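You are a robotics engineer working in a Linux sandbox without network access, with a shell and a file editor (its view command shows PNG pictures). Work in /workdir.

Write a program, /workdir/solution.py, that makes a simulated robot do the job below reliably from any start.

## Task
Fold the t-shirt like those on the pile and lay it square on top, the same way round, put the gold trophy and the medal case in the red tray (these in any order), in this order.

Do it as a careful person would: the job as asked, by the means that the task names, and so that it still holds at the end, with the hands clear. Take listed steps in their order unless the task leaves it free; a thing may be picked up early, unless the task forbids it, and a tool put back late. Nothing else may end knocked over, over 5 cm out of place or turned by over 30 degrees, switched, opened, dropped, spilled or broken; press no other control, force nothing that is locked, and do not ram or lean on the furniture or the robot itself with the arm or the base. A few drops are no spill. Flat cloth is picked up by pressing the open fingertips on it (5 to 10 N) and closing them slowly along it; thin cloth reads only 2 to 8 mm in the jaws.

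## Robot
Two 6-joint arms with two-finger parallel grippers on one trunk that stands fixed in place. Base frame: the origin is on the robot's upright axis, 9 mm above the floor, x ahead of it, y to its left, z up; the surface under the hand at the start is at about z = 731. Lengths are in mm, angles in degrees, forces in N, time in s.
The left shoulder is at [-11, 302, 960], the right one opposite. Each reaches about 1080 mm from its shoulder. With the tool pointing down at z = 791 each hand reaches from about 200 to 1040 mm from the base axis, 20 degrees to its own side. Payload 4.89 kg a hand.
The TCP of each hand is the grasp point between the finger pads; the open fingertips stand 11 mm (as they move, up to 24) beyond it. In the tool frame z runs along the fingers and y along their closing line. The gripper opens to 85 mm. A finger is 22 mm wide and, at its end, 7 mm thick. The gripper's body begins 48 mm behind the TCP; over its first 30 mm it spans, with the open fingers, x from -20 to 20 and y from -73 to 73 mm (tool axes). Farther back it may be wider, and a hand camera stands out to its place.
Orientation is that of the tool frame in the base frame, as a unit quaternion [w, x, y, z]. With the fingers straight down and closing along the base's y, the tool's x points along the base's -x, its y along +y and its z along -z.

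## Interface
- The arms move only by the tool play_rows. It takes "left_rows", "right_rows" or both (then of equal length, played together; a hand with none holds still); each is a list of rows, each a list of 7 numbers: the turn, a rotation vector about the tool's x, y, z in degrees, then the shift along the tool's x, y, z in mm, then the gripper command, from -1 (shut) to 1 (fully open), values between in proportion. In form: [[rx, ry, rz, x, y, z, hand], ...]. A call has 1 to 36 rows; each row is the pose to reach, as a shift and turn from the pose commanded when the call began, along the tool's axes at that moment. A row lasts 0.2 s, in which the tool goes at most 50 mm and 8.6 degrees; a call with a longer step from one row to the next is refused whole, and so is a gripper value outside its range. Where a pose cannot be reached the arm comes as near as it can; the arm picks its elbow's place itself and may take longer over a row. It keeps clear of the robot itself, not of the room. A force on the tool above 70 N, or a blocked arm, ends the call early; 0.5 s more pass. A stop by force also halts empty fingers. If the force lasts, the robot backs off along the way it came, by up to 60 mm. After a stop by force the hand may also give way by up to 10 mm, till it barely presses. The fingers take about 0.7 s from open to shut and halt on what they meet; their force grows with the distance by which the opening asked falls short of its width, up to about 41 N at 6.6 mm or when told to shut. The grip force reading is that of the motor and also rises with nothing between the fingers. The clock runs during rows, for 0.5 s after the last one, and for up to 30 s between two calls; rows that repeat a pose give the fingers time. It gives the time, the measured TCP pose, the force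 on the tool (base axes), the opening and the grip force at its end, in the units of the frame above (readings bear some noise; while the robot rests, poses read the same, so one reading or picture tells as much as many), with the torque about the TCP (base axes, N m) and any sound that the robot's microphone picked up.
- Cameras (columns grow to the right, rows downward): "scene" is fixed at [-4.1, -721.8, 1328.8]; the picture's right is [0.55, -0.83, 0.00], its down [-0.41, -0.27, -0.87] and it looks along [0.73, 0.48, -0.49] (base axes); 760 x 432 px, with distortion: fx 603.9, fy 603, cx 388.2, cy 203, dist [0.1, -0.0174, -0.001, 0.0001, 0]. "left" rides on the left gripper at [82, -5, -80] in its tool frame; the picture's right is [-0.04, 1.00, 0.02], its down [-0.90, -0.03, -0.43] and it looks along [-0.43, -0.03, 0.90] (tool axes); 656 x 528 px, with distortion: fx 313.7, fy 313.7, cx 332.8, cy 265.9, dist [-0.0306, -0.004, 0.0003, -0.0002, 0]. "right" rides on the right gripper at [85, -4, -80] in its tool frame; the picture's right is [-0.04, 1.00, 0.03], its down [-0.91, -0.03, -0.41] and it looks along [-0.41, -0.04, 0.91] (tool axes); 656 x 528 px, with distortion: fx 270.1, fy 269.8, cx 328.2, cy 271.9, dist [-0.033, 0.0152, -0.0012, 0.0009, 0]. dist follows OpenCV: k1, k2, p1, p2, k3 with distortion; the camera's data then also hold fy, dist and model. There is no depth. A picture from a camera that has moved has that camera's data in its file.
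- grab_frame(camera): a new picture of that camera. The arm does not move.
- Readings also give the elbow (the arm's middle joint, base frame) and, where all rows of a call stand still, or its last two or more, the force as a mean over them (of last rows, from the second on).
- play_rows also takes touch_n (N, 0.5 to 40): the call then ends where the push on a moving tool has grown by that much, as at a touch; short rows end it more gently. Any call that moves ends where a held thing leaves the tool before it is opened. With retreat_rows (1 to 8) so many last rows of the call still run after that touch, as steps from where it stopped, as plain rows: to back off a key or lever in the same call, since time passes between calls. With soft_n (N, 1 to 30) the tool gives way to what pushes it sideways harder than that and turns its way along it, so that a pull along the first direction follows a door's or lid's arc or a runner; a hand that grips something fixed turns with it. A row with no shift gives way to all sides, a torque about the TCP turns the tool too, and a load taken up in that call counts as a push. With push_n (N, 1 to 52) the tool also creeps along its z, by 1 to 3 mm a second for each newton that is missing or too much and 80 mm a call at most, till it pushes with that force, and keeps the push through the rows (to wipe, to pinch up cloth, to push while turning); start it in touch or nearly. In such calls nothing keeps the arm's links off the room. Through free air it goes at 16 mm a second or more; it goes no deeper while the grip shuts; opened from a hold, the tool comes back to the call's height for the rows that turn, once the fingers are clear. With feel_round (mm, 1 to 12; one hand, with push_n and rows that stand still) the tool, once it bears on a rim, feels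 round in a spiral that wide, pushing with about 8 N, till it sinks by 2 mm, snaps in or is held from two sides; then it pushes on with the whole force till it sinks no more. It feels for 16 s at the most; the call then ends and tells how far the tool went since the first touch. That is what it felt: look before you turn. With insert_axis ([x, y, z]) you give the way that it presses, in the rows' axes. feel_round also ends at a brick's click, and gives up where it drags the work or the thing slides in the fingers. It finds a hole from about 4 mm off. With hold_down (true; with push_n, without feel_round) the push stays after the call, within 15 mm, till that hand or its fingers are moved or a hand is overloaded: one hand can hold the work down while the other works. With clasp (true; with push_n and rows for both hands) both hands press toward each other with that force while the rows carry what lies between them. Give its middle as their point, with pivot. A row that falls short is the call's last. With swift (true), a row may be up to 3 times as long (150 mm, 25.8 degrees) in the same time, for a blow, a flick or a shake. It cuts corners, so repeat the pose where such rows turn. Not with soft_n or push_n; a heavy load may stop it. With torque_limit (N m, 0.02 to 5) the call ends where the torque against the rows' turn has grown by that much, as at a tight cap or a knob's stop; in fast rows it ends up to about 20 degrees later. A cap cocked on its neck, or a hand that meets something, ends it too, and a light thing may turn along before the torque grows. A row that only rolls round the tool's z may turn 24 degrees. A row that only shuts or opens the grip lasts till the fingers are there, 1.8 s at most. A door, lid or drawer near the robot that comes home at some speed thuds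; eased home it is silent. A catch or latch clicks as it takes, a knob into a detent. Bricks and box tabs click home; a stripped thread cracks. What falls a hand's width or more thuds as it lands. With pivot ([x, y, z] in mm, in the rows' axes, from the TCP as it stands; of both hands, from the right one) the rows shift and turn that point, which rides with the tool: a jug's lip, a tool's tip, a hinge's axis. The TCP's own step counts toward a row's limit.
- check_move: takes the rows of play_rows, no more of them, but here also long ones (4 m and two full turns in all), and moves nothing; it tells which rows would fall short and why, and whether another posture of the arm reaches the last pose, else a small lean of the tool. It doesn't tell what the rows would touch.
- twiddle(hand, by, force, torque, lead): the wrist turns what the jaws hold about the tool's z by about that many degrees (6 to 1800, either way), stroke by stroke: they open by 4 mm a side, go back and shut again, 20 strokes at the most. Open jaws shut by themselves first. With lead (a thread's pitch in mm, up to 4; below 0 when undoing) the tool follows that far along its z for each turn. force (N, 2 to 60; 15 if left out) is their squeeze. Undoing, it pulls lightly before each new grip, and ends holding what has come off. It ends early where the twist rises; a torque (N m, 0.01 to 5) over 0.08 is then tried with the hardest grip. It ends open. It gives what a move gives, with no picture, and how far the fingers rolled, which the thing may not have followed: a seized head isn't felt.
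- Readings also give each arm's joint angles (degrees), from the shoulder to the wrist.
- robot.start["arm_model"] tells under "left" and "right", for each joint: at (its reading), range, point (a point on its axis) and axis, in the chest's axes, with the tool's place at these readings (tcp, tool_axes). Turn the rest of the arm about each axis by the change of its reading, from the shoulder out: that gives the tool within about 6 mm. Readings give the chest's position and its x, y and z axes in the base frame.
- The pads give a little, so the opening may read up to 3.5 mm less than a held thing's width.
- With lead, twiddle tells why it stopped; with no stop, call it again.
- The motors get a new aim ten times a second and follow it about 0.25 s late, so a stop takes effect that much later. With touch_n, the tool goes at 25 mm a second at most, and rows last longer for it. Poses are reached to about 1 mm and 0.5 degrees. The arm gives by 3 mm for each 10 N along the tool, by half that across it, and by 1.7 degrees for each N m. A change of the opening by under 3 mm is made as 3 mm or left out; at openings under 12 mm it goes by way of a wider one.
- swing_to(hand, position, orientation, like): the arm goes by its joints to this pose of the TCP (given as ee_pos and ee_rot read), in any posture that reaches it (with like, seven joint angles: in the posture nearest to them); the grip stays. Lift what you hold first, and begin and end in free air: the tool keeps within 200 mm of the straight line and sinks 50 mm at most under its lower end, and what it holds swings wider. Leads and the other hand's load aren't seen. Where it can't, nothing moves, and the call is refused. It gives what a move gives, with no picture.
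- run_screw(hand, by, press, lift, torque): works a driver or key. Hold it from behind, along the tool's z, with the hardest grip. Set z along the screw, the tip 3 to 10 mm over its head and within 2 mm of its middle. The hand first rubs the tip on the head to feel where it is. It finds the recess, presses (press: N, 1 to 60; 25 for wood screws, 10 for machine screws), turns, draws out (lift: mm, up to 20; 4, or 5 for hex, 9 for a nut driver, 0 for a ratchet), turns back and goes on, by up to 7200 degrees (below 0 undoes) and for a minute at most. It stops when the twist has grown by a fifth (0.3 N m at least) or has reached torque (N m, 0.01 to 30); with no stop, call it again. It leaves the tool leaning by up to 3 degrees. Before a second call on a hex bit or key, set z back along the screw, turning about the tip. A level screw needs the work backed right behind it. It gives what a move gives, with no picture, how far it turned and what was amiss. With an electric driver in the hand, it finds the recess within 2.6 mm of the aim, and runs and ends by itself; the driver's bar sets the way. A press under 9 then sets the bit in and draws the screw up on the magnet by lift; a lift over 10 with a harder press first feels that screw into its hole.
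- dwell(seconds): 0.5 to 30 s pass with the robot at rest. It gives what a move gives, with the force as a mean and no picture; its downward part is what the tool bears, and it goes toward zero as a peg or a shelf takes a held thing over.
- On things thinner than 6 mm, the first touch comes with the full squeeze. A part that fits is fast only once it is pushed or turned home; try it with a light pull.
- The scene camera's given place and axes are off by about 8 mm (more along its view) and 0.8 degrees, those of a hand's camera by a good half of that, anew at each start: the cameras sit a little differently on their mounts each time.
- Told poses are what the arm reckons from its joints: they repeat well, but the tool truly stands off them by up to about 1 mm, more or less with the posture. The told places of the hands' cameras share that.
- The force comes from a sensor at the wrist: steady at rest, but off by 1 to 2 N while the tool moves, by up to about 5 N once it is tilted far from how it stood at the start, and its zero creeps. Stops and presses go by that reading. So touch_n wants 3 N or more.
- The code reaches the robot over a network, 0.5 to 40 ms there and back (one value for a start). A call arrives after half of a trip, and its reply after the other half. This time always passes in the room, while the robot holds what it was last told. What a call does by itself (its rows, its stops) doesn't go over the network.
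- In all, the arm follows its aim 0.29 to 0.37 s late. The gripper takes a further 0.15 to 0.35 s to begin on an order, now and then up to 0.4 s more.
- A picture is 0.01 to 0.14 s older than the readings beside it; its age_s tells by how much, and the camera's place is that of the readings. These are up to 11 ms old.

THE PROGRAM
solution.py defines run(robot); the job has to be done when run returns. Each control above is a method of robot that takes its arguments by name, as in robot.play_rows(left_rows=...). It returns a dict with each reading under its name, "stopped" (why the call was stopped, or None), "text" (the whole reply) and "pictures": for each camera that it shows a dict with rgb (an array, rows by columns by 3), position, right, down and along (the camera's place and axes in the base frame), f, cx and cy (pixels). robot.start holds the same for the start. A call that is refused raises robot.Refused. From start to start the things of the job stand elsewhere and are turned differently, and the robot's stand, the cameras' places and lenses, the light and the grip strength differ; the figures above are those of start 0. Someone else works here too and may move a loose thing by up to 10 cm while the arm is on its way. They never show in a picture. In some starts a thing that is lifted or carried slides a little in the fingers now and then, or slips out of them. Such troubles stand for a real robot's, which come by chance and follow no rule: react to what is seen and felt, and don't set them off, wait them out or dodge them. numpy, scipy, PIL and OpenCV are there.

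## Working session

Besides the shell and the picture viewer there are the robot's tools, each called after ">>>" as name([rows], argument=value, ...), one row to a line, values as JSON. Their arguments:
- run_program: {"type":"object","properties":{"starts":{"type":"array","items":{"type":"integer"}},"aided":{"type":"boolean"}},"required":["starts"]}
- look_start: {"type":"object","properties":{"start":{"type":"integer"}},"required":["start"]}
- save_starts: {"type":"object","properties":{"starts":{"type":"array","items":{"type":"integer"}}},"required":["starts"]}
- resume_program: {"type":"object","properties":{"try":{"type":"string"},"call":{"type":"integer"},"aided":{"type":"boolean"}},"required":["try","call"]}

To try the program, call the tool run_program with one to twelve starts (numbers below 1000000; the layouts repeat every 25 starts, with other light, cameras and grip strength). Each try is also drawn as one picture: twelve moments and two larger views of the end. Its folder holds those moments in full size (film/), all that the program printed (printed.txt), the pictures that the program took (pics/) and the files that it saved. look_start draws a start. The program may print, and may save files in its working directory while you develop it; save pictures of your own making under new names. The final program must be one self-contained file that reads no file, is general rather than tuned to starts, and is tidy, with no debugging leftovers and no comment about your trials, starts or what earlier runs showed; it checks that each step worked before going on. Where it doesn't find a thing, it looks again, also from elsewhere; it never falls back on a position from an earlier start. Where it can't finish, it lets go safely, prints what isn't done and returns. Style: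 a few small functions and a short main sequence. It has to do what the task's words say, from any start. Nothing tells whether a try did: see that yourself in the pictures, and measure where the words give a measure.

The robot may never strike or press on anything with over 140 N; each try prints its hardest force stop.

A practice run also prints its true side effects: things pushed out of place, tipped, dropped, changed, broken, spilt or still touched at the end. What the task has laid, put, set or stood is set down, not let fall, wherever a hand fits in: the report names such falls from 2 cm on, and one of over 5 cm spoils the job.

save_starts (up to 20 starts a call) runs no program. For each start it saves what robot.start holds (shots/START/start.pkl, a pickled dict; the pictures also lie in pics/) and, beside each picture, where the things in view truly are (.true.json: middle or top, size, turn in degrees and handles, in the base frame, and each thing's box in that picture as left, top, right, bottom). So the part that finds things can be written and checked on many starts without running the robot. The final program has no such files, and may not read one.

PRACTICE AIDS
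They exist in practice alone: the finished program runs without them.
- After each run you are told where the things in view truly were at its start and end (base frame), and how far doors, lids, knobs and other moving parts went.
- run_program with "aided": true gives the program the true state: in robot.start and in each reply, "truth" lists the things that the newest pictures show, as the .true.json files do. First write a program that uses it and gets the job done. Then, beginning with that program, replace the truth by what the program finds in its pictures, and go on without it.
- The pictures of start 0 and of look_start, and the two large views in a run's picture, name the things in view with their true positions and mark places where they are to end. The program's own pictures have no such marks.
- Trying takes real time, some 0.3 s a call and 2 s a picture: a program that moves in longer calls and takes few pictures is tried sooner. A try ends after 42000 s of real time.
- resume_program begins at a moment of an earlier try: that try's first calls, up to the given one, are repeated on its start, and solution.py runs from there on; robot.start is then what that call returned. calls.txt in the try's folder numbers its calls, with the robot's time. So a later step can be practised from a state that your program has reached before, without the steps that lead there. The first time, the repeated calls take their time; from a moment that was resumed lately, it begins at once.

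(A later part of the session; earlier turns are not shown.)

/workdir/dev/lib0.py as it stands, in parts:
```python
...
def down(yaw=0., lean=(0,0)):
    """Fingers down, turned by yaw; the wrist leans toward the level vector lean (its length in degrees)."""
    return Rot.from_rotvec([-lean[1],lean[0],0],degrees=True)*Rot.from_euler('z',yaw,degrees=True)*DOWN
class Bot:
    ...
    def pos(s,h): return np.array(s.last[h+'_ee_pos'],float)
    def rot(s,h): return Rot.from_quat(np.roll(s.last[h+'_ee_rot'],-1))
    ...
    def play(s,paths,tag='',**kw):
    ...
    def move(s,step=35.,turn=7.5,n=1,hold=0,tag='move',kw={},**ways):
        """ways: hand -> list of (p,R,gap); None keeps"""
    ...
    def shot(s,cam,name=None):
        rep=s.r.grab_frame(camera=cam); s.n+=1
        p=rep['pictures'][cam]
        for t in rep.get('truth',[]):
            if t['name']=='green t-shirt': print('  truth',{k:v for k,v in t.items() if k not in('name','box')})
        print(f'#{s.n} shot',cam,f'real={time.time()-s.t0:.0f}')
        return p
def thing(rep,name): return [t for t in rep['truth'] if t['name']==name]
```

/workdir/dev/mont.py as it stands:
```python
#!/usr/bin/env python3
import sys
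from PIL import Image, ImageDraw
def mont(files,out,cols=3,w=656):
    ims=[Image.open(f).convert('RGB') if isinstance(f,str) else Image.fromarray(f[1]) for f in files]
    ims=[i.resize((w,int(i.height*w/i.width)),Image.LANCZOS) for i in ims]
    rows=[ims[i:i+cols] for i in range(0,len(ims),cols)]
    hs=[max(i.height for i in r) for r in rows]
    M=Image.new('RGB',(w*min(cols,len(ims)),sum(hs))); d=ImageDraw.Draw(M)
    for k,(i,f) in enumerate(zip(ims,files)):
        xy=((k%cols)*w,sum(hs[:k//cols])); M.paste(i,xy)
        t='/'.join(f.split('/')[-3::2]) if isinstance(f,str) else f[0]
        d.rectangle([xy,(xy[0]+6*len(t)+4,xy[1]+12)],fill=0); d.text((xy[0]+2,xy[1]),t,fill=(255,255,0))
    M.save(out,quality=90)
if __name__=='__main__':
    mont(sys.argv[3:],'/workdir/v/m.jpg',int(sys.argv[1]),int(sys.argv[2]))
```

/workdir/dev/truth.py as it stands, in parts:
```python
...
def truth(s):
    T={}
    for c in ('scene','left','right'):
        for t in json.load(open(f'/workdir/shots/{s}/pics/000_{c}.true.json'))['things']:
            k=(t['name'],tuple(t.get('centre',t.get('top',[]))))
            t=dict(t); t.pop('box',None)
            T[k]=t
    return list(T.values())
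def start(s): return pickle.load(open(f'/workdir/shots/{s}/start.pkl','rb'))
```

View /workdir/v/m.jpg

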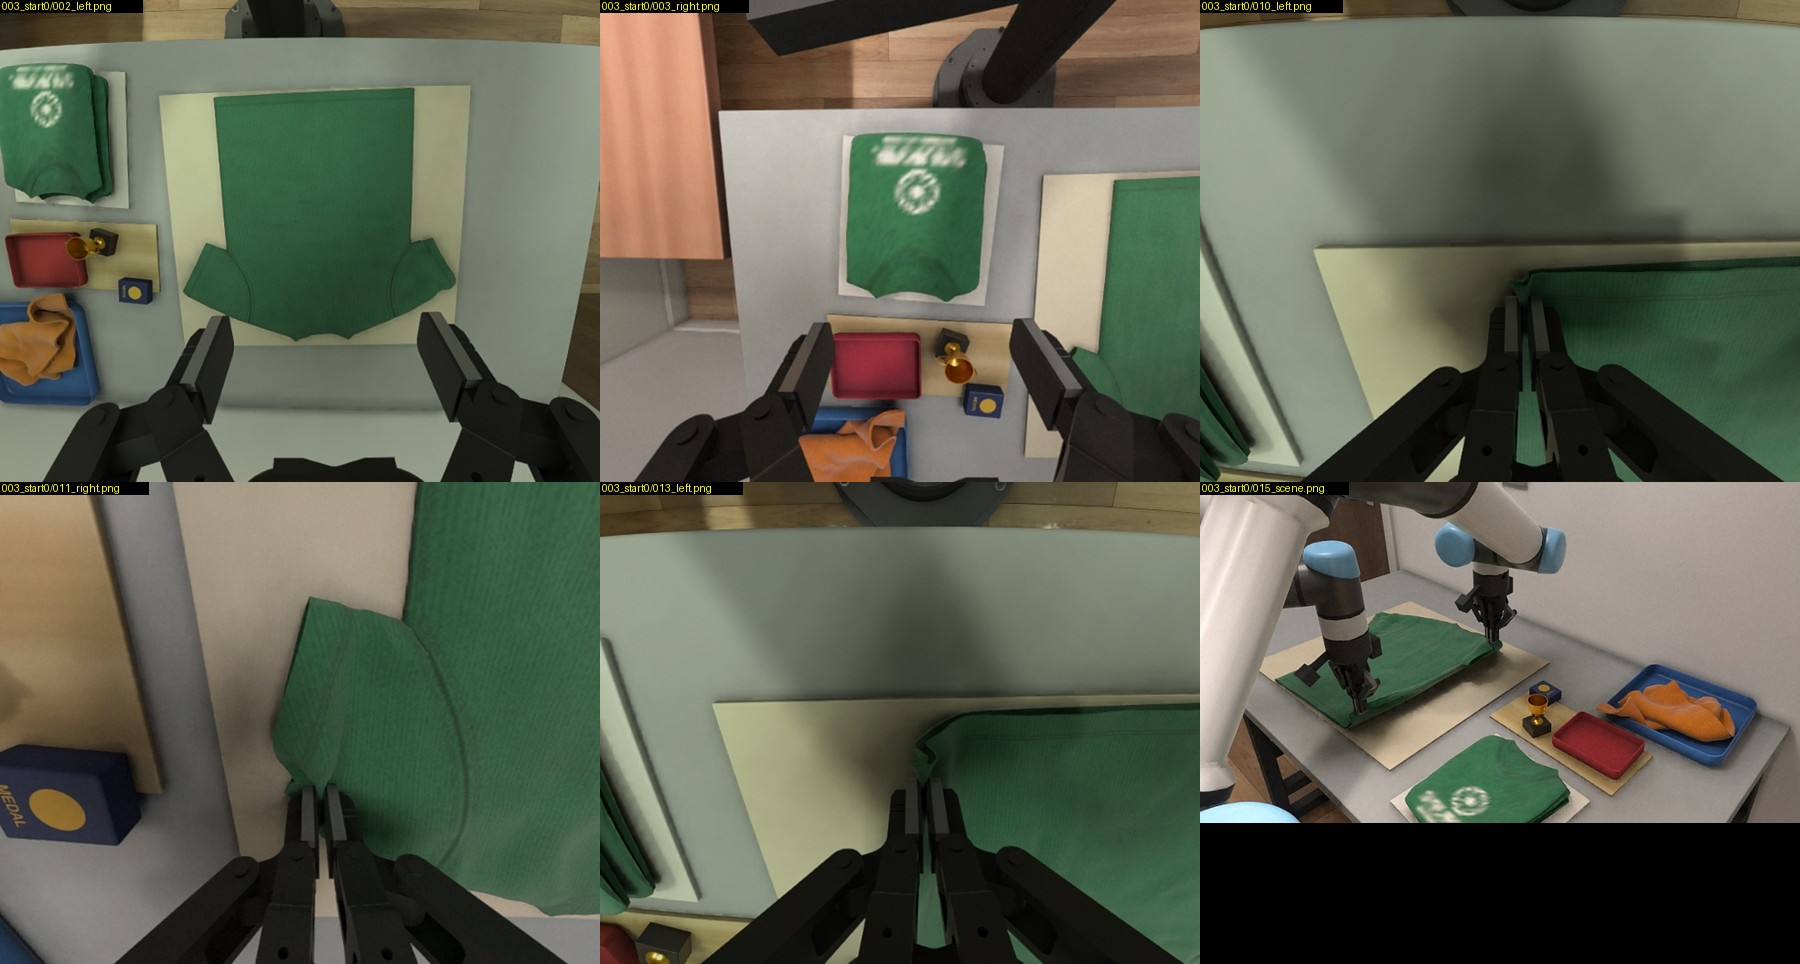

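```bash
cd /workdir; cat > dev/vis.py <<'E'
import json,glob,os,numpy as np,cv2
from PIL import Image
from mont import mont
def load(f):
    f=f.replace('.png','').replace('.json','')
    p=json.load(open(f+'.json'))
    for k in ('position','right','down','along','dist'): p[k]=np.array(p[k],float)
    p['rgb']=np.array(Image.open(f+'.png').convert('RGB')); return p
def project(pic,P):
    P=np.asarray(P,float); d=P-pic['position']
    z=np.maximum(d@pic['along'],1e-3); x=(d@pic['right'])/z; y=(d@pic['down'])/z
    k1,k2,p1,p2,k3=pic['dist']; r2=np.minimum(x*x+y*y,4); g=1+k1*r2+k2*r2*r2+k3*r2**3
    return np.stack([pic['cx']+pic['f']*(x*g+2*p1*x*y+p2*(r2+2*x*x)),pic['cy']+pic['fy']*(y*g+p1*(r2+2*y*y)+2*p2*x*y)],-1)
def top(pic,c,yaw,z,half=300,res=1.,grid=50):
    """image: up = +x, left = +y"""
    t=np.arange(half,-half,-res); X,Y=np.meshgrid(t,t,indexing='ij'); a=np.radians(yaw)
    P=np.stack([c[0]+X*np.cos(a)-Y*np.sin(a),c[1]+X*np.sin(a)+Y*np.cos(a),np.full_like(X,z)],-1)
    uv=project(pic,P).astype(np.float32)
    im=cv2.remap(pic['rgb'],uv[...,0],uv[...,1],cv2.INTER_CUBIC)
    im=(255*np.clip(im/255*1.25,0,1)**0.8).astype(np.uint8)
    if grid:
        for x in range(-(half//grid)*grid,half,grid):
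            for y in range(-(half//grid)*grid,half,grid):
                cv2.circle(im,(int((half-y)/res),int((half-x)/res)),3 if x==0 and y==0 else 1,(255,0,0),-1)
    return im
E
cd dev; python3 -c "
from vis import *
a=top(load('../runs/003_start0/pics/002_left'),(649,8),-7.7,739,res=.667)
b=top(load('../runs/003_start0/pics/003_right'),(414,-407),-12,772,150,res=.333)
mont([('a',a),('b',b)],'../v/m.jpg',2,900)
"
```

```text
(no output)
```

View /workdir/v/m.jpg

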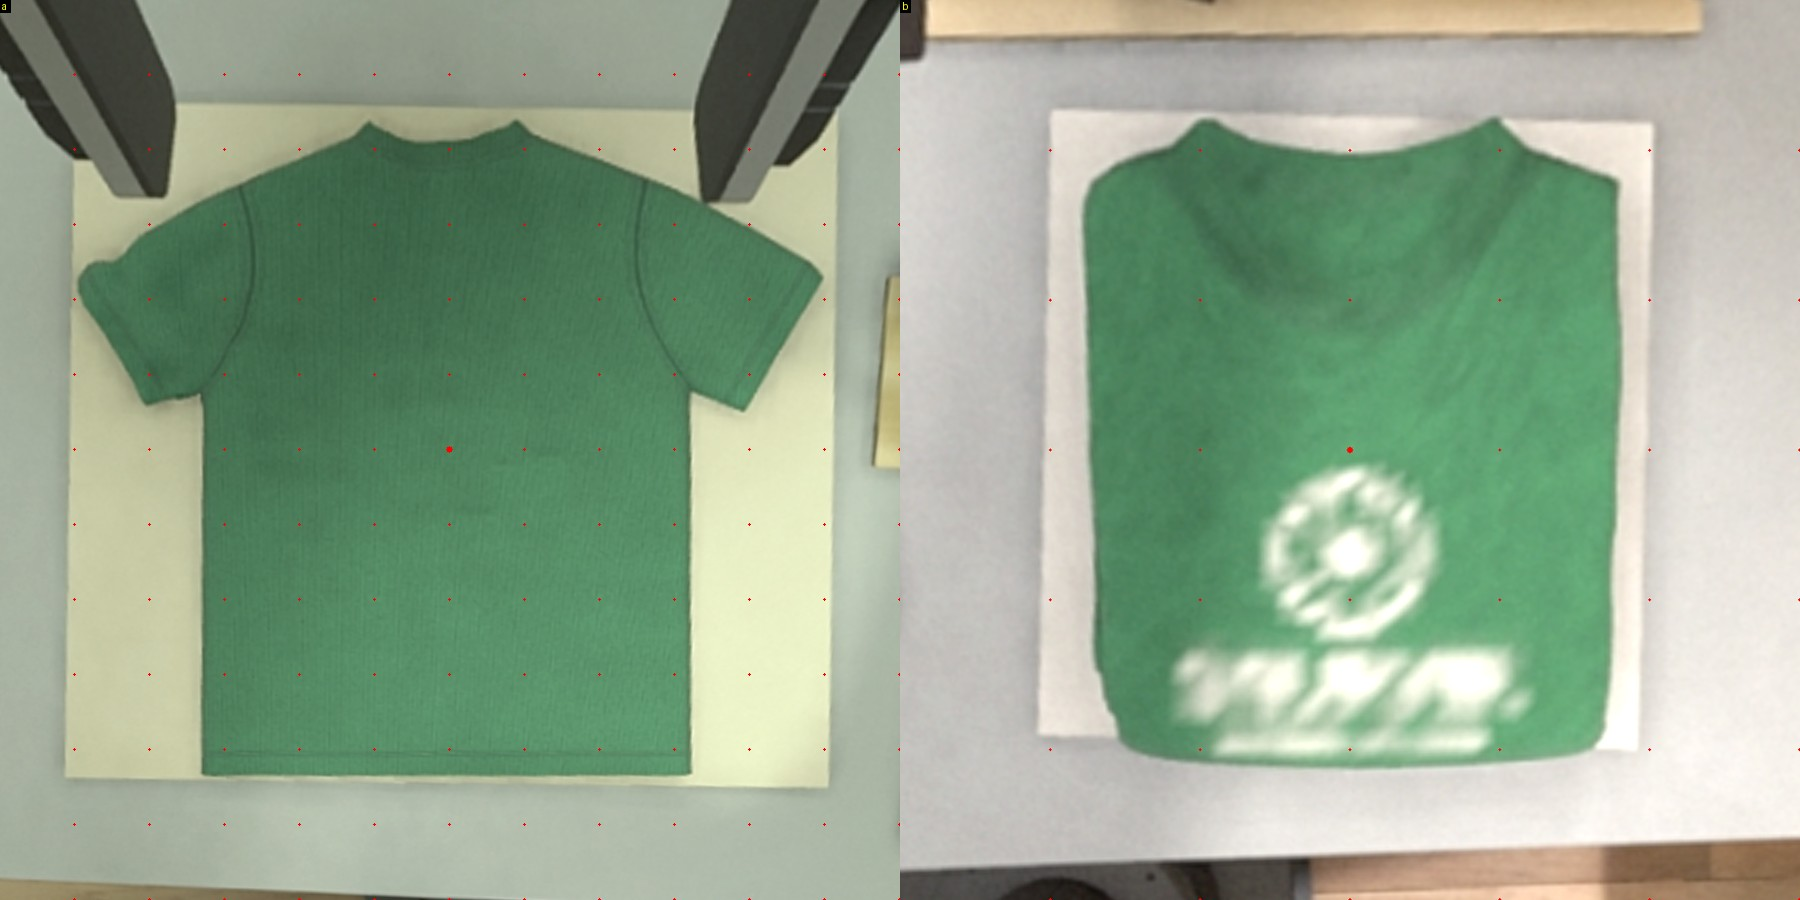

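```bash
cd /workdir; cat >> dev/lib0.py <<'E'
TIP=24.
def at(p,R,g): return (np.array(p,float)-R.apply([0,0,TIP]),R,g)
class Frame:
    def __init__(s,c,yaw): s.c=np.array(c,float); s.yaw=yaw; s.F=Rot.from_euler('z',yaw,degrees=True)
    def P(s,x,y,z=0): return s.c+s.F.apply([x,y,z])
    def R(s,yaw=0,lean=(0,0)): return down(s.yaw+yaw,s.F.apply([*lean,0]))
    def pose(s,xy,z,g,yaw=0,lean=(0,0)): return at(s.P(xy[0],xy[1],z),s.R(yaw,lean),g)
def board_frame(rep):
    t=thing(rep,'cream folding board')[0]; sh=thing(rep,'green t-shirt')[0]
    return Frame([*t['centre'][:2],t['foot_top_z'][1]],t['yaw']+90)
def pinch(b,F,G,gap=40,z=5,force=7,over=90):
    """G: hand -> (material point xy, outward normal, yaw)"""
    G={h:(np.array(m,float),np.array(n,float),y) for h,(m,n,y) in G.items()}
    b.move(**{h:[F.pose(m+n*gap/2,over,gap,y),F.pose(m+n*gap/2,z+15,gap,y),F.pose(m+n*gap/2,z,gap,y)] for h,(m,n,y) in G.items()},tag='down')
    paths={}
    for h,(m,n,y) in G.items():
        p,R=b.pos(h),b.rot(h); d=F.F.apply([*(-n*gap/2),0])
        paths[h]=[(p+d*np.clip((i-4)/6,0,1),R,gap*(1-np.clip((i-3)/6,0,1))) for i in range(12)]
    b.play(paths,'pinch',push_n=force)
def arc(b,F,G,E,n=14,lean=35,zend=12,high=.75,gap=22):
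    paths={}
    for h,(m,nn,y) in G.items():
        m=np.array(m,float); e=np.array(E[h],float); L=np.linalg.norm(e-m)/2; d=(e-m)/2/L
        P=[]
        for u in np.arange(1,n+1)/n:
            w=(1-np.cos(np.pi*u))/2; w=.75*w+.25*u
            P.append(F.pose(m+(e-m)*w,high*L*np.sin(np.pi*u)+2+(zend-2)*u,0,y,d*lean*u))
        P+=[F.pose(e,zend+3,gap,y,d*lean)]*3
        P+=[F.pose(e+d*k,zend+3+z,gap,y,d*lean) for k,z in((12,4),(25,12),(35,35),(40,70),(40,110))]
        paths[h]=P
    b.play(paths,'arc')
def home(b,F):
    b.move(left=[(b.pos('left')+[0,60,80],None,None),(F.P(0,0,400),F.R(0,(12,0)),85)],right=[(b.pos('right')+[0,-160,80],None,None),(F.P(-130,-444,260),F.R(0,(15,0)),85)],step=48,turn=8.3,tag='home')
E
cat > dev/e2.py <<'E'
def run(robot):
    b=Bot(robot); F=board_frame(robot.start)
    two=F.yaw<-10
    for s,far,near in((-1,'right','left'),(1,'left','right')):
        G={far:((112,s*224),(0,s),0),near:((-203,s*143),(0,s),0)}
        pinch(b,F,G)
        arc(b,F,G,{h:(g[0][0],s*(2*92+5)-g[0][1]) for h,g in G.items()},lean=20 if s<0 else 40)
        home(b,F); b.shot('left')
    b.shot('scene')
    if two: G={'left':((180,70),(1,0),-90),'right':((180,-70),(1,0),90)}
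    else: G={'left':((182,0),(1,0),-90)}
    pinch(b,F,G,gap=50,z=7)
    b.shot('left')
    arc(b,F,G,{h:(-192,g[0][1]) for h,g in G.items()},n=18,zend=22)
    home(b,F); b.shot('left'); b.shot('scene')
E
cat dev/lib0.py dev/e2.py > solution.py
```

```text
(no output)
```

>>> run_program(starts=[4,19], aided=true)

```text
start 4: the program ran to its end; ended at 49 s after 18 calls; force stops 0; side effects: none; picture: runs/004_start4/film.png
truly, at the start (base frame, mm): green t-shirt middle [672.0, 29.0, 748.0], its own corners (two of the hem, then the upper outer ends) [[424.0, -100.0, 747.0], [467.0, 227.0, 747.0], [823.0, 262.0, 748.0], [748.0, -237.0, 748.0]], the middle of its top edge [873.0, 0.0, 747.0], 100% lying open; gold trophy middle [666.0, -317.0, 777.0], turned -107.0 degrees; prize tray top [654.0, -482.0, 749.0], turned 77.0 degrees; medal case middle [741.0, -326.0, 756.0], turned 26.0 degrees; cream folding board middle [667.0, 31.0, 743.0], turned -98.0 degrees; red tray middle [654.0, -482.0, 757.0], turned 77.0 degrees; small prize board middle [672.0, -431.0, 742.0], turned -108.0 degrees; orange duster middle [794.0, -583.0, 763.0], its own corners [[813.0, -570.0, 746.0], [853.0, -659.0, 750.0], [851.0, -558.0, 784.0], [728.0, -455.0, 765.0]], 32% lying open; folded green t-shirt middle [446.0, -382.0, 776.0], turned -96.0 degrees; folded green t-shirt middle [459.0, -377.0, 755.0], turned -98.0 degrees; blue dish middle [820.0, -597.0, 754.0], turned -104.0 degrees; white shirt board middle [451.0, -378.0, 742.0], turned -97.0 degrees
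truly, at the end (base frame, mm): green t-shirt middle [576.0, 46.0, 759.0], its own corners (two of the hem, then the upper outer ends) [[452.0, 34.0, 761.0], [463.0, 150.0, 755.0], [621.0, 3.0, 754.0], [586.0, 76.0, 754.0]], the middle of its top edge [486.0, 45.0, 759.0], 31% lying open; gold trophy middle [666.0, -317.0, 777.0], turned -107.0 degrees; prize tray top [654.0, -482.0, 749.0], turned 77.0 degrees; medal case middle [741.0, -326.0, 756.0], turned 26.0 degrees; folded green t-shirt middle [446.0, -382.0, 776.0], turned -96.0 degrees; folded green t-shirt middle [459.0, -377.0, 755.0], turned -98.0 degrees; white shirt board middle [451.0, -378.0, 742.0], turned -97.0 degrees; red tray middle [654.0, -482.0, 757.0], turned 77.0 degrees; small prize board middle [672.0, -431.0, 742.0], turned -108.0 degrees; cream folding board middle [667.0, 31.0, 743.0], turned -98.0 degrees; orange duster middle [794.0, -583.0, 763.0], its own corners [[813.0, -570.0, 746.0], [853.0, -659.0, 750.0], [851.0, -558.0, 784.0], [728.0, -455.0, 765.0]], 32% lying open
arc t=28.9 real=199 l:[767.0, -39.9, 777.9] F[0.3, -0.4, 1.7] o22.1 g0.1 r:[468.7, 76.5, 780.5] F[-0.4, 0.0, -2.3] o22.1 g0.1 
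#9 home t=31.8 real=213 l:[669.0, 31.7, 1145.7] F[0.3, 0.6, -0.6] o85.3 g0.1 r:[475.9, -390.5, 1006.1] F[-0.7, -0.8, -1.0] o85.3 g0.0 
  truth {'centre': [671.0, 32.0, 752.0], 'corners': [[464.0, 175.0, 753.0], [431.0, -20.0, 759.0], [850.0, -93.0, 749.0], [874.0, 87.0, 755.0]], 'top_z': 768.0, 'own_corners': [[448.0, 33.0, 760.0], [457.0, 147.0, 753.0], [769.0, -26.0, 764.0], [783.0, 59.0, 759.0]], 'lies_open': 0.57, 'neck': [867.0, -12.0, 747.0]}
#10 shot left real=214
  truth {'centre': [671.0, 32.0, 752.0], 'corners': [[464.0, 175.0, 753.0], [431.0, -20.0, 759.0], [850.0, -93.0, 749.0], [874.0, 87.0, 755.0]], 'top_z': 768.0, 'own_corners': [[448.0, 33.0, 760.0], [457.0, 147.0, 753.0], [769.0, -26.0, 764.0], [783.0, 59.0, 759.0]], 'lies_open': 0.57, 'neck': [867.0, -12.0, 747.0]}
#11 shot scene real=214
#12 down t=35.7 real=218 l:[870.4, 2.5, 776.2] F[0.1, 0.7, 0.9] o50.0 g0.1 r:[475.6, -390.5, 1006.5] F[-1.1, -0.4, -0.3] o85.3 g0.1 
#13 pinch t=39.1 real=249 l:[846.7, 6.9, 770.8] F[1.3, 0.3, 6.3] o2.4 g9.3 r:[475.6, -390.5, 1006.5] F[-0.9, -0.3, -0.7] o85.3 g0.0 
  truth {'centre': [678.0, 31.0, 752.0], 'corners': [[472.0, 176.0, 755.0], [436.0, -22.0, 759.0], [854.0, -92.0, 757.0], [880.0, 77.0, 756.0]], 'top_z': 768.0, 'own_corners': [[453.0, 30.0, 760.0], [464.0, 149.0, 753.0], [777.0, -27.0, 764.0], [791.0, 58.0, 759.0]], 'lies_open': 0.54, 'neck': [845.0, -8.0, 747.0]}
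#14 shot left real=250
#15 arc t=44.9 real=296 l:[422.8, 64.5, 899.8] F[-1.4, -0.4, 0.4] o21.8 g0.1 r:[475.8, -390.5, 1006.3] F[-1.0, -0.6, -1.0] o85.3 g0.1 
#16 home t=48.7 real=298 l:[666.4, 31.2, 1146.7] F[0.3, 0.6, 0.4] o84.7 g0.1 r:[476.4, -390.6, 1005.9] F[-1.1, -0.8, -0.7] o85.3 g0.0 
  truth {'centre': [576.0, 46.0, 759.0], 'corners': [[470.0, 180.0, 751.0], [433.0, -21.0, 759.0], [647.0, -57.0, 759.0], [673.0, 121.0, 774.0]], 'top_z': 805.0, 'own_corners': [[452.0, 34.0, 761.0], [463.0, 150.0, 755.0], [621.0, 3.0, 754.0], [586.0, 76.0, 754.0]], 'lies_open': 0.31, 'neck': [486.0, 45.0, 759.0]}
#17 shot left real=299
  truth {'centre': [576.0, 46.0, 759.0], 'corners': [[470.0, 180.0, 751.0], [433.0, -21.0, 759.0], [647.0, -57.0, 759.0], [673.0, 121.0, 774.0]], 'top_z': 805.0, 'own_corners': [[452.0, 34.0, 761.0], [463.0, 150.0, 755.0], [621.0, 3.0, 754.0], [586.0, 76.0, 754.0]], 'lies_open': 0.31, 'neck': [486.0, 45.0, 759.0]}
#18 shot scene real=300

start 19: the program ran to its end; ended at 50 s after 18 calls; force stops 0; side effects: none; picture: runs/004_start19/film.png
truly, at the start (base frame, mm): green t-shirt middle [644.0, 47.0, 746.0], its own corners (two of the hem, then the upper outer ends) [[382.0, -66.0, 746.0], [453.0, 259.0, 746.0], [810.0, 269.0, 747.0], [702.0, -224.0, 747.0]], the middle of its top edge [842.0, 3.0, 746.0], 100% lying open; gold trophy middle [657.0, -321.0, 776.0], turned -114.0 degrees; prize tray top [631.0, -519.0, 748.0], turned -108.0 degrees; medal case middle [732.0, -390.0, 754.0], turned 84.0 degrees; folded green t-shirt middle [425.0, -370.0, 775.0], turned -102.0 degrees; cream folding board middle [638.0, 48.0, 741.0], turned -102.0 degrees; folded green t-shirt middle [435.0, -370.0, 754.0],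 turned -105.0 degrees; white shirt board middle [431.0, -367.0, 741.0], turned -104.0 degrees; red tray middle [631.0, -519.0, 755.0], turned -108.0 degrees; small prize board middle [661.0, -454.0, 741.0], turned -111.0 degrees; orange duster middle [799.0, -556.0, 761.0], its own corners [[815.0, -545.0, 745.0], [855.0, -646.0, 745.0], [853.0, -539.0, 799.0], [718.0, -433.0, 755.0]], 35% lying open
truly, at the end (base frame, mm): green t-shirt middle [539.0, 65.0, 759.0], its own corners (two of the hem, then the upper outer ends) [[425.0, 59.0, 761.0], [450.0, 170.0, 751.0], [532.0, 105.0, 749.0], [584.0, 73.0, 750.0]], the middle of its top edge [426.0, 69.0, 760.0], 29% lying open; gold trophy middle [657.0, -321.0, 776.0], turned -114.0 degrees; prize tray top [631.0, -519.0, 748.0], turned -108.0 degrees; medal case middle [732.0, -390.0, 754.0], turned 84.0 degrees; folded green t-shirt middle [425.0, -370.0, 775.0], turned -102.0 degrees; folded green t-shirt middle [435.0, -370.0, 754.0], turned -105.0 degrees; white shirt board middle [431.0, -367.0, 741.0], turned -104.0 degrees; red tray middle [631.0, -519.0, 755.0], turned -108.0 degrees; small prize board middle [661.0, -454.0, 741.0], turned -111.0 degrees; cream folding board middle [638.0, 48.0, 741.0], turned -102.0 degrees
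o0.0 g23.5 
#8 arc t=29.1 real=215 l:[728.9, -64.5, 884.9] F[0.0, -1.6, 0.5] o21.6 g0.0 r:[437.7, 80.3, 885.5] F[-0.3, 1.6, -0.3] o22.0 g0.1 
#9 home t=31.8 real=217 l:[637.7, 47.8, 1143.7] F[-0.5, 0.3, 0.3] o85.1 g0.0 r:[418.4, -359.4, 1003.2] F[-0.1, -0.2, -0.7] o85.1 g0.1 
  truth {'centre': [643.0, 41.0, 751.0], 'corners': [[397.0, 5.0, 756.0], [811.0, -99.0, 749.0], [851.0, 79.0, 752.0], [447.0, 195.0, 759.0]], 'top_z': 769.0, 'own_corners': [[413.0, 61.0, 762.0], [441.0, 173.0, 751.0], [743.0, -22.0, 758.0], [756.0, 54.0, 761.0]], 'lies_open': 0.57, 'neck': [835.0, -21.0, 746.0]}
#10 shot left real=218
  truth {'centre': [643.0, 41.0, 751.0], 'corners': [[397.0, 5.0, 756.0], [811.0, -99.0, 749.0], [851.0, 79.0, 752.0], [447.0, 195.0, 759.0]], 'top_z': 769.0, 'own_corners': [[413.0, 61.0, 762.0], [441.0, 173.0, 751.0], [743.0, -22.0, 758.0], [756.0, 54.0, 761.0]], 'lies_open': 0.57, 'neck': [835.0, -21.0, 746.0]}
#11 shot scene real=218
#12 down t=36.2 real=224 l:[850.0, 75.1, 773.7] F[-0.4, 1.1, 0.7] o49.9 g0.1 r:[823.3, -65.1, 771.4] F[0.4, -0.1, 0.4] o49.3 g0.0 
#13 pinch t=39.9 real=264 l:[825.9, 79.9, 773.0] F[1.8, -0.2, 5.6] o3.5 g28.7 r:[800.3, -59.5, 771.6] F[2.3, 0.4, 7.8] o2.4 g7.4 
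  truth {'centre': [649.0, 39.0, 751.0], 'corners': [[406.0, 3.0, 756.0], [808.0, -95.0, 758.0], [827.0, 87.0, 748.0], [458.0, 194.0, 759.0]], 'top_z': 770.0, 'own_corners': [[424.0, 59.0, 762.0], [452.0, 171.0, 751.0], [749.0, -25.0, 758.0], [761.0, 52.0, 762.0]], 'lies_open': 0.53, 'neck': [818.0, -17.0, 749.0]}
#14 shot left real=265
#15 arc t=45.8 real=325 l:[412.0, 167.4, 897.7] F[0.1, 0.6, -1.9] o22.4 g0.0 r:[382.5, 31.4, 897.1] F[0.6, -0.3, 0.2] o22.4 g0.0 
#16 home t=49.9 real=327 l:[638.5, 47.7, 1143.6] F[-0.3, 1.1, 1.2] o84.7 g0.0 r:[417.2, -359.1, 1005.8] F[-0.6, 0.5, -0.6] o85.1 g0.1 
  truth {'centre': [539.0, 65.0, 759.0], 'corners': [[404.0, 2.0, 754.0], [592.0, -48.0, 759.0], [639.0, 143.0, 749.0], [456.0, 198.0, 757.0]], 'top_z': 801.0, 'own_corners': [[425.0, 59.0, 761.0], [450.0, 170.0, 751.0], [532.0, 105.0, 749.0], [584.0, 73.0, 750.0]], 'lies_open': 0.29, 'neck': [426.0, 69.0, 760.0]}
#17 shot left real=328
  truth {'centre': [539.0, 65.0, 759.0], 'corners': [[404.0, 2.0, 754.0], [592.0, -48.0, 759.0], [639.0, 143.0, 749.0], [456.0, 198.0, 757.0]], 'top_z': 801.0, 'own_corners': [[425.0, 59.0, 761.0], [450.0, 170.0, 751.0], [532.0, 105.0, 749.0], [584.0, 73.0, 750.0]], 'lies_open': 0.29, 'neck': [426.0, 69.0, 760.0]}
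#18 shot scene real=329
```

```bash
cd /workdir; ls runs; for d in runs/*start4 runs/*start19; do cut -c1-260 $d/printed.txt; ls $d/pics | grep png | tr '\n' ' '; done
```

```text
003_start0
004_start19
004_start4
#1 down t=3.6 real=4 l:[443.4, -102.2, 774.9] F[-0.5, 0.3, 1.2] o40.1 g0.0 r:[743.8, -226.1, 774.8] F[-0.3, -0.1, -0.2] o40.1 g0.0 
#2 pinch t=7.0 real=43 l:[446.0, -83.0, 771.7] F[-0.7, -1.1, 7.1] o2.7 g23.3 r:[746.9, -207.4, 771.4] F[-0.6, -1.5, 7.0] o3.7 g8.8 
#3 arc t=10.5 real=94 l:[460.8, 22.5, 777.8] F[-0.3, 0.7, 1.3] o2.7 g23.7 r:[782.9, 56.2, 782.3] F[0.6, 0.4, 0.4] o3.7 g8.4 
#4 home t=15.0 real=109 l:[668.3, 30.1, 1145.2] F[-0.2, 0.8, -0.1] o85.3 g0.0 r:[478.1, -391.4, 1006.6] F[-1.3, -0.9, -0.6] o85.3 g0.1 
  truth {'centre': [674.0, 57.0, 750.0], 'corners': [[466.0, 222.0, 747.0], [429.0, -23.0, 759.0], [852.0, -89.0, 749.0], [822.0, 255.0, 747.0]], 'top_z': 765.0, 'own_corners': [[445.0, 30.0, 760.0], [466.0, 222.0, 747.0], [822.0, 255.0, 747.0], [786.0, 67.0, 
#5 shot left real=110
#6 down t=21.2 real=118 l:[811.9, 257.4, 774.6] F[-0.4, 0.4, 0.8] o39.1 g0.0 r:[489.1, 220.5, 773.6] F[-0.3, -0.1, -0.1] o39.1 g0.1 
#7 pinch t=24.6 real=153 l:[809.9, 237.7, 771.7] F[0.3, 1.6, 5.3] o2.0 g23.7 r:[485.4, 201.5, 771.1] F[0.2, 1.4, 6.9] o0.0 g5.4 
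#8 arc t=28.9 real=199 l:[767.0, -39.9, 777.9] F[0.3, -0.4, 1.7] o22.1 g0.1 r:[468.7, 76.5, 780.5] F[-0.4, 0.0, -2.3] o22.1 g0.1 
#9 home t=31.8 real=213 l:[669.0, 31.7, 1145.7] F[0.3, 0.6, -0.6] o85.3 g0.1 r:[475.9, -390.5, 1006.1] F[-0.7, -0.8, -1.0] o85.3 g0.0 
  truth {'centre': [671.0, 32.0, 752.0], 'corners': [[464.0, 175.0, 753.0], [431.0, -20.0, 759.0], [850.0, -93.0, 749.0], [874.0, 87.0, 755.0]], 'top_z': 768.0, 'own_corners': [[448.0, 33.0, 760.0], [457.0, 147.0, 753.0], [769.0, -26.0, 764.0], [783.0, 59.0, 7
#10 shot left real=214
  truth {'centre': [671.0, 32.0, 752.0], 'corners': [[464.0, 175.0, 753.0], [431.0, -20.0, 759.0], [850.0, -93.0, 749.0], [874.0, 87.0, 755.0]], 'top_z': 768.0, 'own_corners': [[448.0, 33.0, 760.0], [457.0, 147.0, 753.0], [769.0, -26.0, 764.0], [783.0, 59.0, 7
#11 shot scene real=214
#12 down t=35.7 real=218 l:[870.4, 2.5, 776.2] F[0.1, 0.7, 0.9] o50.0 g0.1 r:[475.6, -390.5, 1006.5] F[-1.1, -0.4, -0.3] o85.3 g0.1 
#13 pinch t=39.1 real=249 l:[846.7, 6.9, 770.8] F[1.3, 0.3, 6.3] o2.4 g9.3 r:[475.6, -390.5, 1006.5] F[-0.9, -0.3, -0.7] o85.3 g0.0 
  truth {'centre': [678.0, 31.0, 752.0], 'corners': [[472.0, 176.0, 755.0], [436.0, -22.0, 759.0], [854.0, -92.0, 757.0], [880.0, 77.0, 756.0]], 'top_z': 768.0, 'own_corners': [[453.0, 30.0, 760.0], [464.0, 149.0, 753.0], [777.0, -27.0, 764.0], [791.0, 58.0, 7
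#14 shot left real=250
#15 arc t=44.9 real=296 l:[422.8, 64.5, 899.8] F[-1.4, -0.4, 0.4] o21.8 g0.1 r:[475.8, -390.5, 1006.3] F[-1.0, -0.6, -1.0] o85.3 g0.1 
#16 home t=48.7 real=298 l:[666.4, 31.2, 1146.7] F[0.3, 0.6, 0.4] o84.7 g0.1 r:[476.4, -390.6, 1005.9] F[-1.1, -0.8, -0.7] o85.3 g0.0 
  truth {'centre': [576.0, 46.0, 759.0], 'corners': [[470.0, 180.0, 751.0], [433.0, -21.0, 759.0], [647.0, -57.0, 759.0], [673.0, 121.0, 774.0]], 'top_z': 805.0, 'own_corners': [[452.0, 34.0, 761.0], [463.0, 150.0, 755.0], [621.0, 3.0, 754.0], [586.0, 76.0, 75
#17 shot left real=299
  truth {'centre': [576.0, 46.0, 759.0], 'corners': [[470.0, 180.0, 751.0], [433.0, -21.0, 759.0], [647.0, -57.0, 759.0], [673.0, 121.0, 774.0]], 'top_z': 805.0, 'own_corners': [[452.0, 34.0, 761.0], [463.0, 150.0, 755.0], [621.0, 3.0, 754.0], [586.0, 76.0, 75
#18 shot scene real=300
000_left.png 000_right.png 000_scene.png 007_left.png 014_left.png 015_scene.png 019_left.png 023_left.png 024_scene.png #1 down t=3.7 real=4 l:[405.9, -69.1, 772.7] F[-0.4, 1.0, 0.7] o39.6 g0.1 r:[697.2, -213.6, 773.1] F[0.3, -0.3, 0.1] o40.5 g0.1 
#2 pinch t=7.2 real=43 l:[409.7, -50.2, 770.1] F[0.1, -0.5, 6.4] o3.5 g28.5 r:[701.2, -195.0, 770.2] F[-0.9, -2.5, 8.0] o3.5 g3.2 
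#3 arc t=11.7 real=122 l:[437.4, 78.6, 790.5] F[-0.3, 1.5, 0.5] o22.4 g0.0 r:[757.5, 79.6, 782.2] F[0.2, -0.9, -0.8] o22.4 g0.0 
#4 home t=15.5 real=128 l:[638.4, 48.1, 1144.4] F[-1.0, 0.8, 1.4] o85.1 g0.1 r:[418.5, -359.0, 1004.5] F[-0.6, -0.2, -0.3] o84.7 g0.0 
  truth {'centre': [648.0, 71.0, 749.0], 'corners': [[452.0, 252.0, 746.0], [397.0, 6.0, 756.0], [815.0, -86.0, 750.0], [810.0, 259.0, 747.0]], 'top_z': 765.0, 'own_corners': [[412.0, 63.0, 762.0], [452.0, 252.0, 746.0], [810.0, 259.0, 747.0], [759.0, 75.0, 76
#5 shot left real=129
#6 down t=20.4 real=134 l:[798.1, 264.5, 773.6] F[0.2, 0.6, 0.8] o40.0 g0.0 r:[474.3, 247.8, 769.6] F[0.2, 0.1, 0.0] o40.0 g0.1 
#7 pinch t=23.9 real=171 l:[794.0, 245.4, 770.2] F[0.1, 2.4, 8.2] o1.5 g29.4 r:[470.9, 229.7, 770.0] F[0.5, 2.4, 6.6] o0.0 g23.5 
#8 arc t=29.1 real=215 l:[728.9, -64.5, 884.9] F[0.0, -1.6, 0.5] o21.6 g0.0 r:[437.7, 80.3, 885.5] F[-0.3, 1.6, -0.3] o22.0 g0.1 
#9 home t=31.8 real=217 l:[637.7, 47.8, 1143.7] F[-0.5, 0.3, 0.3] o85.1 g0.0 r:[418.4, -359.4, 1003.2] F[-0.1, -0.2, -0.7] o85.1 g0.1 
  truth {'centre': [643.0, 41.0, 751.0], 'corners': [[397.0, 5.0, 756.0], [811.0, -99.0, 749.0], [851.0, 79.0, 752.0], [447.0, 195.0, 759.0]], 'top_z': 769.0, 'own_corners': [[413.0, 61.0, 762.0], [441.0, 173.0, 751.0], [743.0, -22.0, 758.0], [756.0, 54.0, 761
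#10 shot left real=218
  truth {'centre': [643.0, 41.0, 751.0], 'corners': [[397.0, 5.0, 756.0], [811.0, -99.0, 749.0], [851.0, 79.0, 752.0], [447.0, 195.0, 759.0]], 'top_z': 769.0, 'own_corners': [[413.0, 61.0, 762.0], [441.0, 173.0, 751.0], [743.0, -22.0, 758.0], [756.0, 54.0, 761
#11 shot scene real=218
#12 down t=36.2 real=224 l:[850.0, 75.1, 773.7] F[-0.4, 1.1, 0.7] o49.9 g0.1 r:[823.3, -65.1, 771.4] F[0.4, -0.1, 0.4] o49.3 g0.0 
#13 pinch t=39.9 real=264 l:[825.9, 79.9, 773.0] F[1.8, -0.2, 5.6] o3.5 g28.7 r:[800.3, -59.5, 771.6] F[2.3, 0.4, 7.8] o2.4 g7.4 
  truth {'centre': [649.0, 39.0, 751.0], 'corners': [[406.0, 3.0, 756.0], [808.0, -95.0, 758.0], [827.0, 87.0, 748.0], [458.0, 194.0, 759.0]], 'top_z': 770.0, 'own_corners': [[424.0, 59.0, 762.0], [452.0, 171.0, 751.0], [749.0, -25.0, 758.0], [761.0, 52.0, 762
#14 shot left real=265
#15 arc t=45.8 real=325 l:[412.0, 167.4, 897.7] F[0.1, 0.6, -1.9] o22.4 g0.0 r:[382.5, 31.4, 897.1] F[0.6, -0.3, 0.2] o22.4 g0.0 
#16 home t=49.9 real=327 l:[638.5, 47.7, 1143.6] F[-0.3, 1.1, 1.2] o84.7 g0.0 r:[417.2, -359.1, 1005.8] F[-0.6, 0.5, -0.6] o85.1 g0.1 
  truth {'centre': [539.0, 65.0, 759.0], 'corners': [[404.0, 2.0, 754.0], [592.0, -48.0, 759.0], [639.0, 143.0, 749.0], [456.0, 198.0, 757.0]], 'top_z': 801.0, 'own_corners': [[425.0, 59.0, 761.0], [450.0, 170.0, 751.0], [532.0, 105.0, 749.0], [584.0, 73.0, 75
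#17 shot left real=328
  truth {'centre': [539.0, 65.0, 759.0], 'corners': [[404.0, 2.0, 754.0], [592.0, -48.0, 759.0], [639.0, 143.0, 749.0], [456.0, 198.0, 757.0]], 'top_z': 801.0, 'own_corners': [[425.0, 59.0, 761.0], [450.0, 170.0, 751.0], [532.0, 105.0, 749.0], [584.0, 73.0, 75
#18 shot scene real=329
000_left.png 000_right.png 000_scene.png 007_left.png 014_left.png 015_scene.png 019_left.png 023_left.png 024_scene.png 
```

```bash
cd /workdir; cat > dev/show.py <<'E'
#!/usr/bin/env python3
"""show.py cols width run[:pic,pic] ... : top views of the overview pictures of runs"""
import sys,re; sys.path.insert(0,'/workdir/dev')
from vis import *; from truth import truth
out=[]
for a in sys.argv[3:]:
    run,_,sel=a.partition(':')
    for d in sorted(glob.glob(f'/workdir/runs/{run}' + ('' if '_' in run else '_*')),key=lambda d:int(re.search(r'start(\d+)',d)[1])):
        T=truth(int(re.search(r'start(\d+)',d)[1])%25); g=lambda n:max([t for t in T if t['name']==n],key=lambda t:t['centre'][2])
        b=g('cream folding board'); pl=g('folded green t-shirt')
        for f in sorted(glob.glob(d+'/pics/*.png')):
            n=os.path.basename(f)[:-4]; p=load(f); tag=os.path.basename(d)+' '+n
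            if n.startswith('000'): continue
            high=p['position'][2]>1040
            if 'L' in sel and 'left' in n and high: out.append((tag,top(p,b['centre'],b['yaw']+90,b['centre'][2]+8,290,.8)))
            elif 'R' in sel and 'right' in n and high: out.append((tag,top(p,pl['centre'],pl['yaw']+90,pl['centre'][2]+20,170,.5)))
            elif ('S' in sel and 'scene' in n) or ('c' in sel and not high) or n[:3] in sel.split(','): out.append((tag,p['rgb']))
mont(out,'/workdir/v/m.jpg',int(sys.argv[1]),int(sys.argv[2])); print(len(out))
E
chmod +x dev/show.py; dev/show.py 4 490 004:L,024
```

```text
8
```

View /workdir/v/m.jpg

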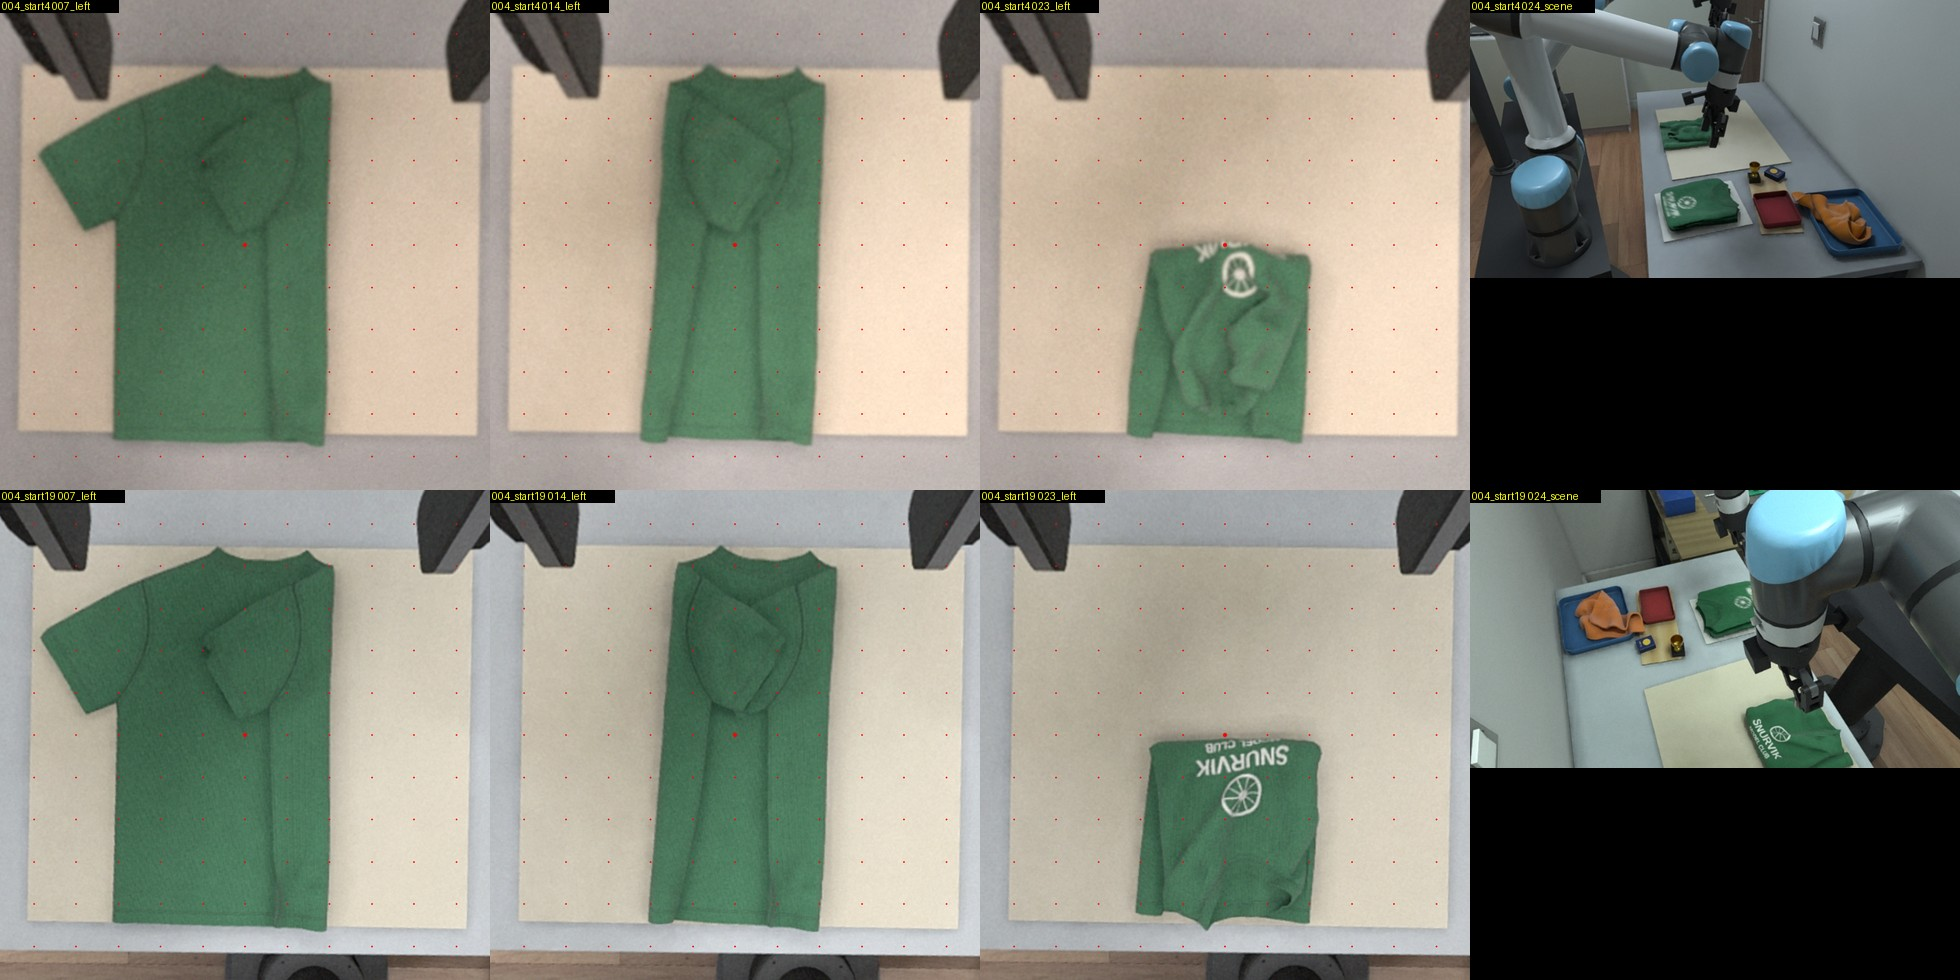

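```bash
cd /workdir; cat > dev/e3.py <<'E'
def run(robot):
    import sys; sys.stdout=open('log.txt','w',buffering=1)
    b=Bot(robot); F=board_frame(robot.start)
    def view(x,y,h,yaw,lean=8):
        G=Frame(F.P(x,y),F.yaw+yaw)
        return (G.P(70-(h+90)*np.tan(np.radians(16-lean)),0,h),G.R(0,(lean,0)),85)
    k=dict(step=48,turn=8.3)
    loc=lambda n:F.F.inv().apply(np.array(thing(robot.start,n)[0]['centre'])-F.c)[:2]
    pile=loc('white shirt board'); pr=(loc('gold trophy')+loc('medal case')+loc('red tray'))/3
    b.move(left=[view(0,0,440,0)],right=[view(*pile,240,0,15)],hold=1,**k); b.shot('left'); b.shot('right')
    b.move(left=[view(0,0,400,-80)],right=[view(*pr,200,0,15)],hold=1,**k); b.shot('left'); b.shot('right')
    b.move(left=[view(-50,120,290,60)],right=[view(*pr,200,70,8)],hold=1,**k); b.shot('left'); b.shot('right')
    b.move(left=[view(-100,350,300,0)],right=[view(*loc('gold trophy'),130,0,20)],hold=1,**k); b.shot('right')
    b.move(right=[view(*loc('medal case'),130,0,20)],hold=1,**k); b.shot('right')
    b.move(right=[view(-40,-60,380,60,0)],hold=1,**k); b.shot('right')
    b.move(right=[view(-60,-200,320,-10,4)],hold=1,**k); b.shot('right')
    print(robot.check_move(right_rows=[[0,0,0,-100,0,0,1],[0,0,0,-600,0,0,1]]))
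    print(robot.check_move(right_rows=[[0,0,0,0,200,0,1],[0,0,0,0,550,0,1]]))
    print(robot.check_move(right_rows=[[0,0,0,0,20,0,1]]))
    b.move(left=[F.pose((-110,215),100,0),F.pose((-110,215),20,0)],right=[F.pose((-110,-215),100,0),F.pose((-110,-215),20,0)],**k)
    for h,s in(('left',1),('right',-1)):
        b.move(**{h:[F.pose((-110,s*215),-20,0)]},step=2.5,kw=dict(touch_n=4))
        b.move(**{h:[(None,None,None)]},n=4,kw=dict(push_n=5))
        print('TOUCH',h,b.pos(h)[2]-F.c[2],b.last[h+'_wrist_force'])
        b.move(**{h:[F.pose((-110,s*215),60,0)]})
E
cat dev/lib0.py dev/e3.py > solution.py
```

```text
(no output)
```

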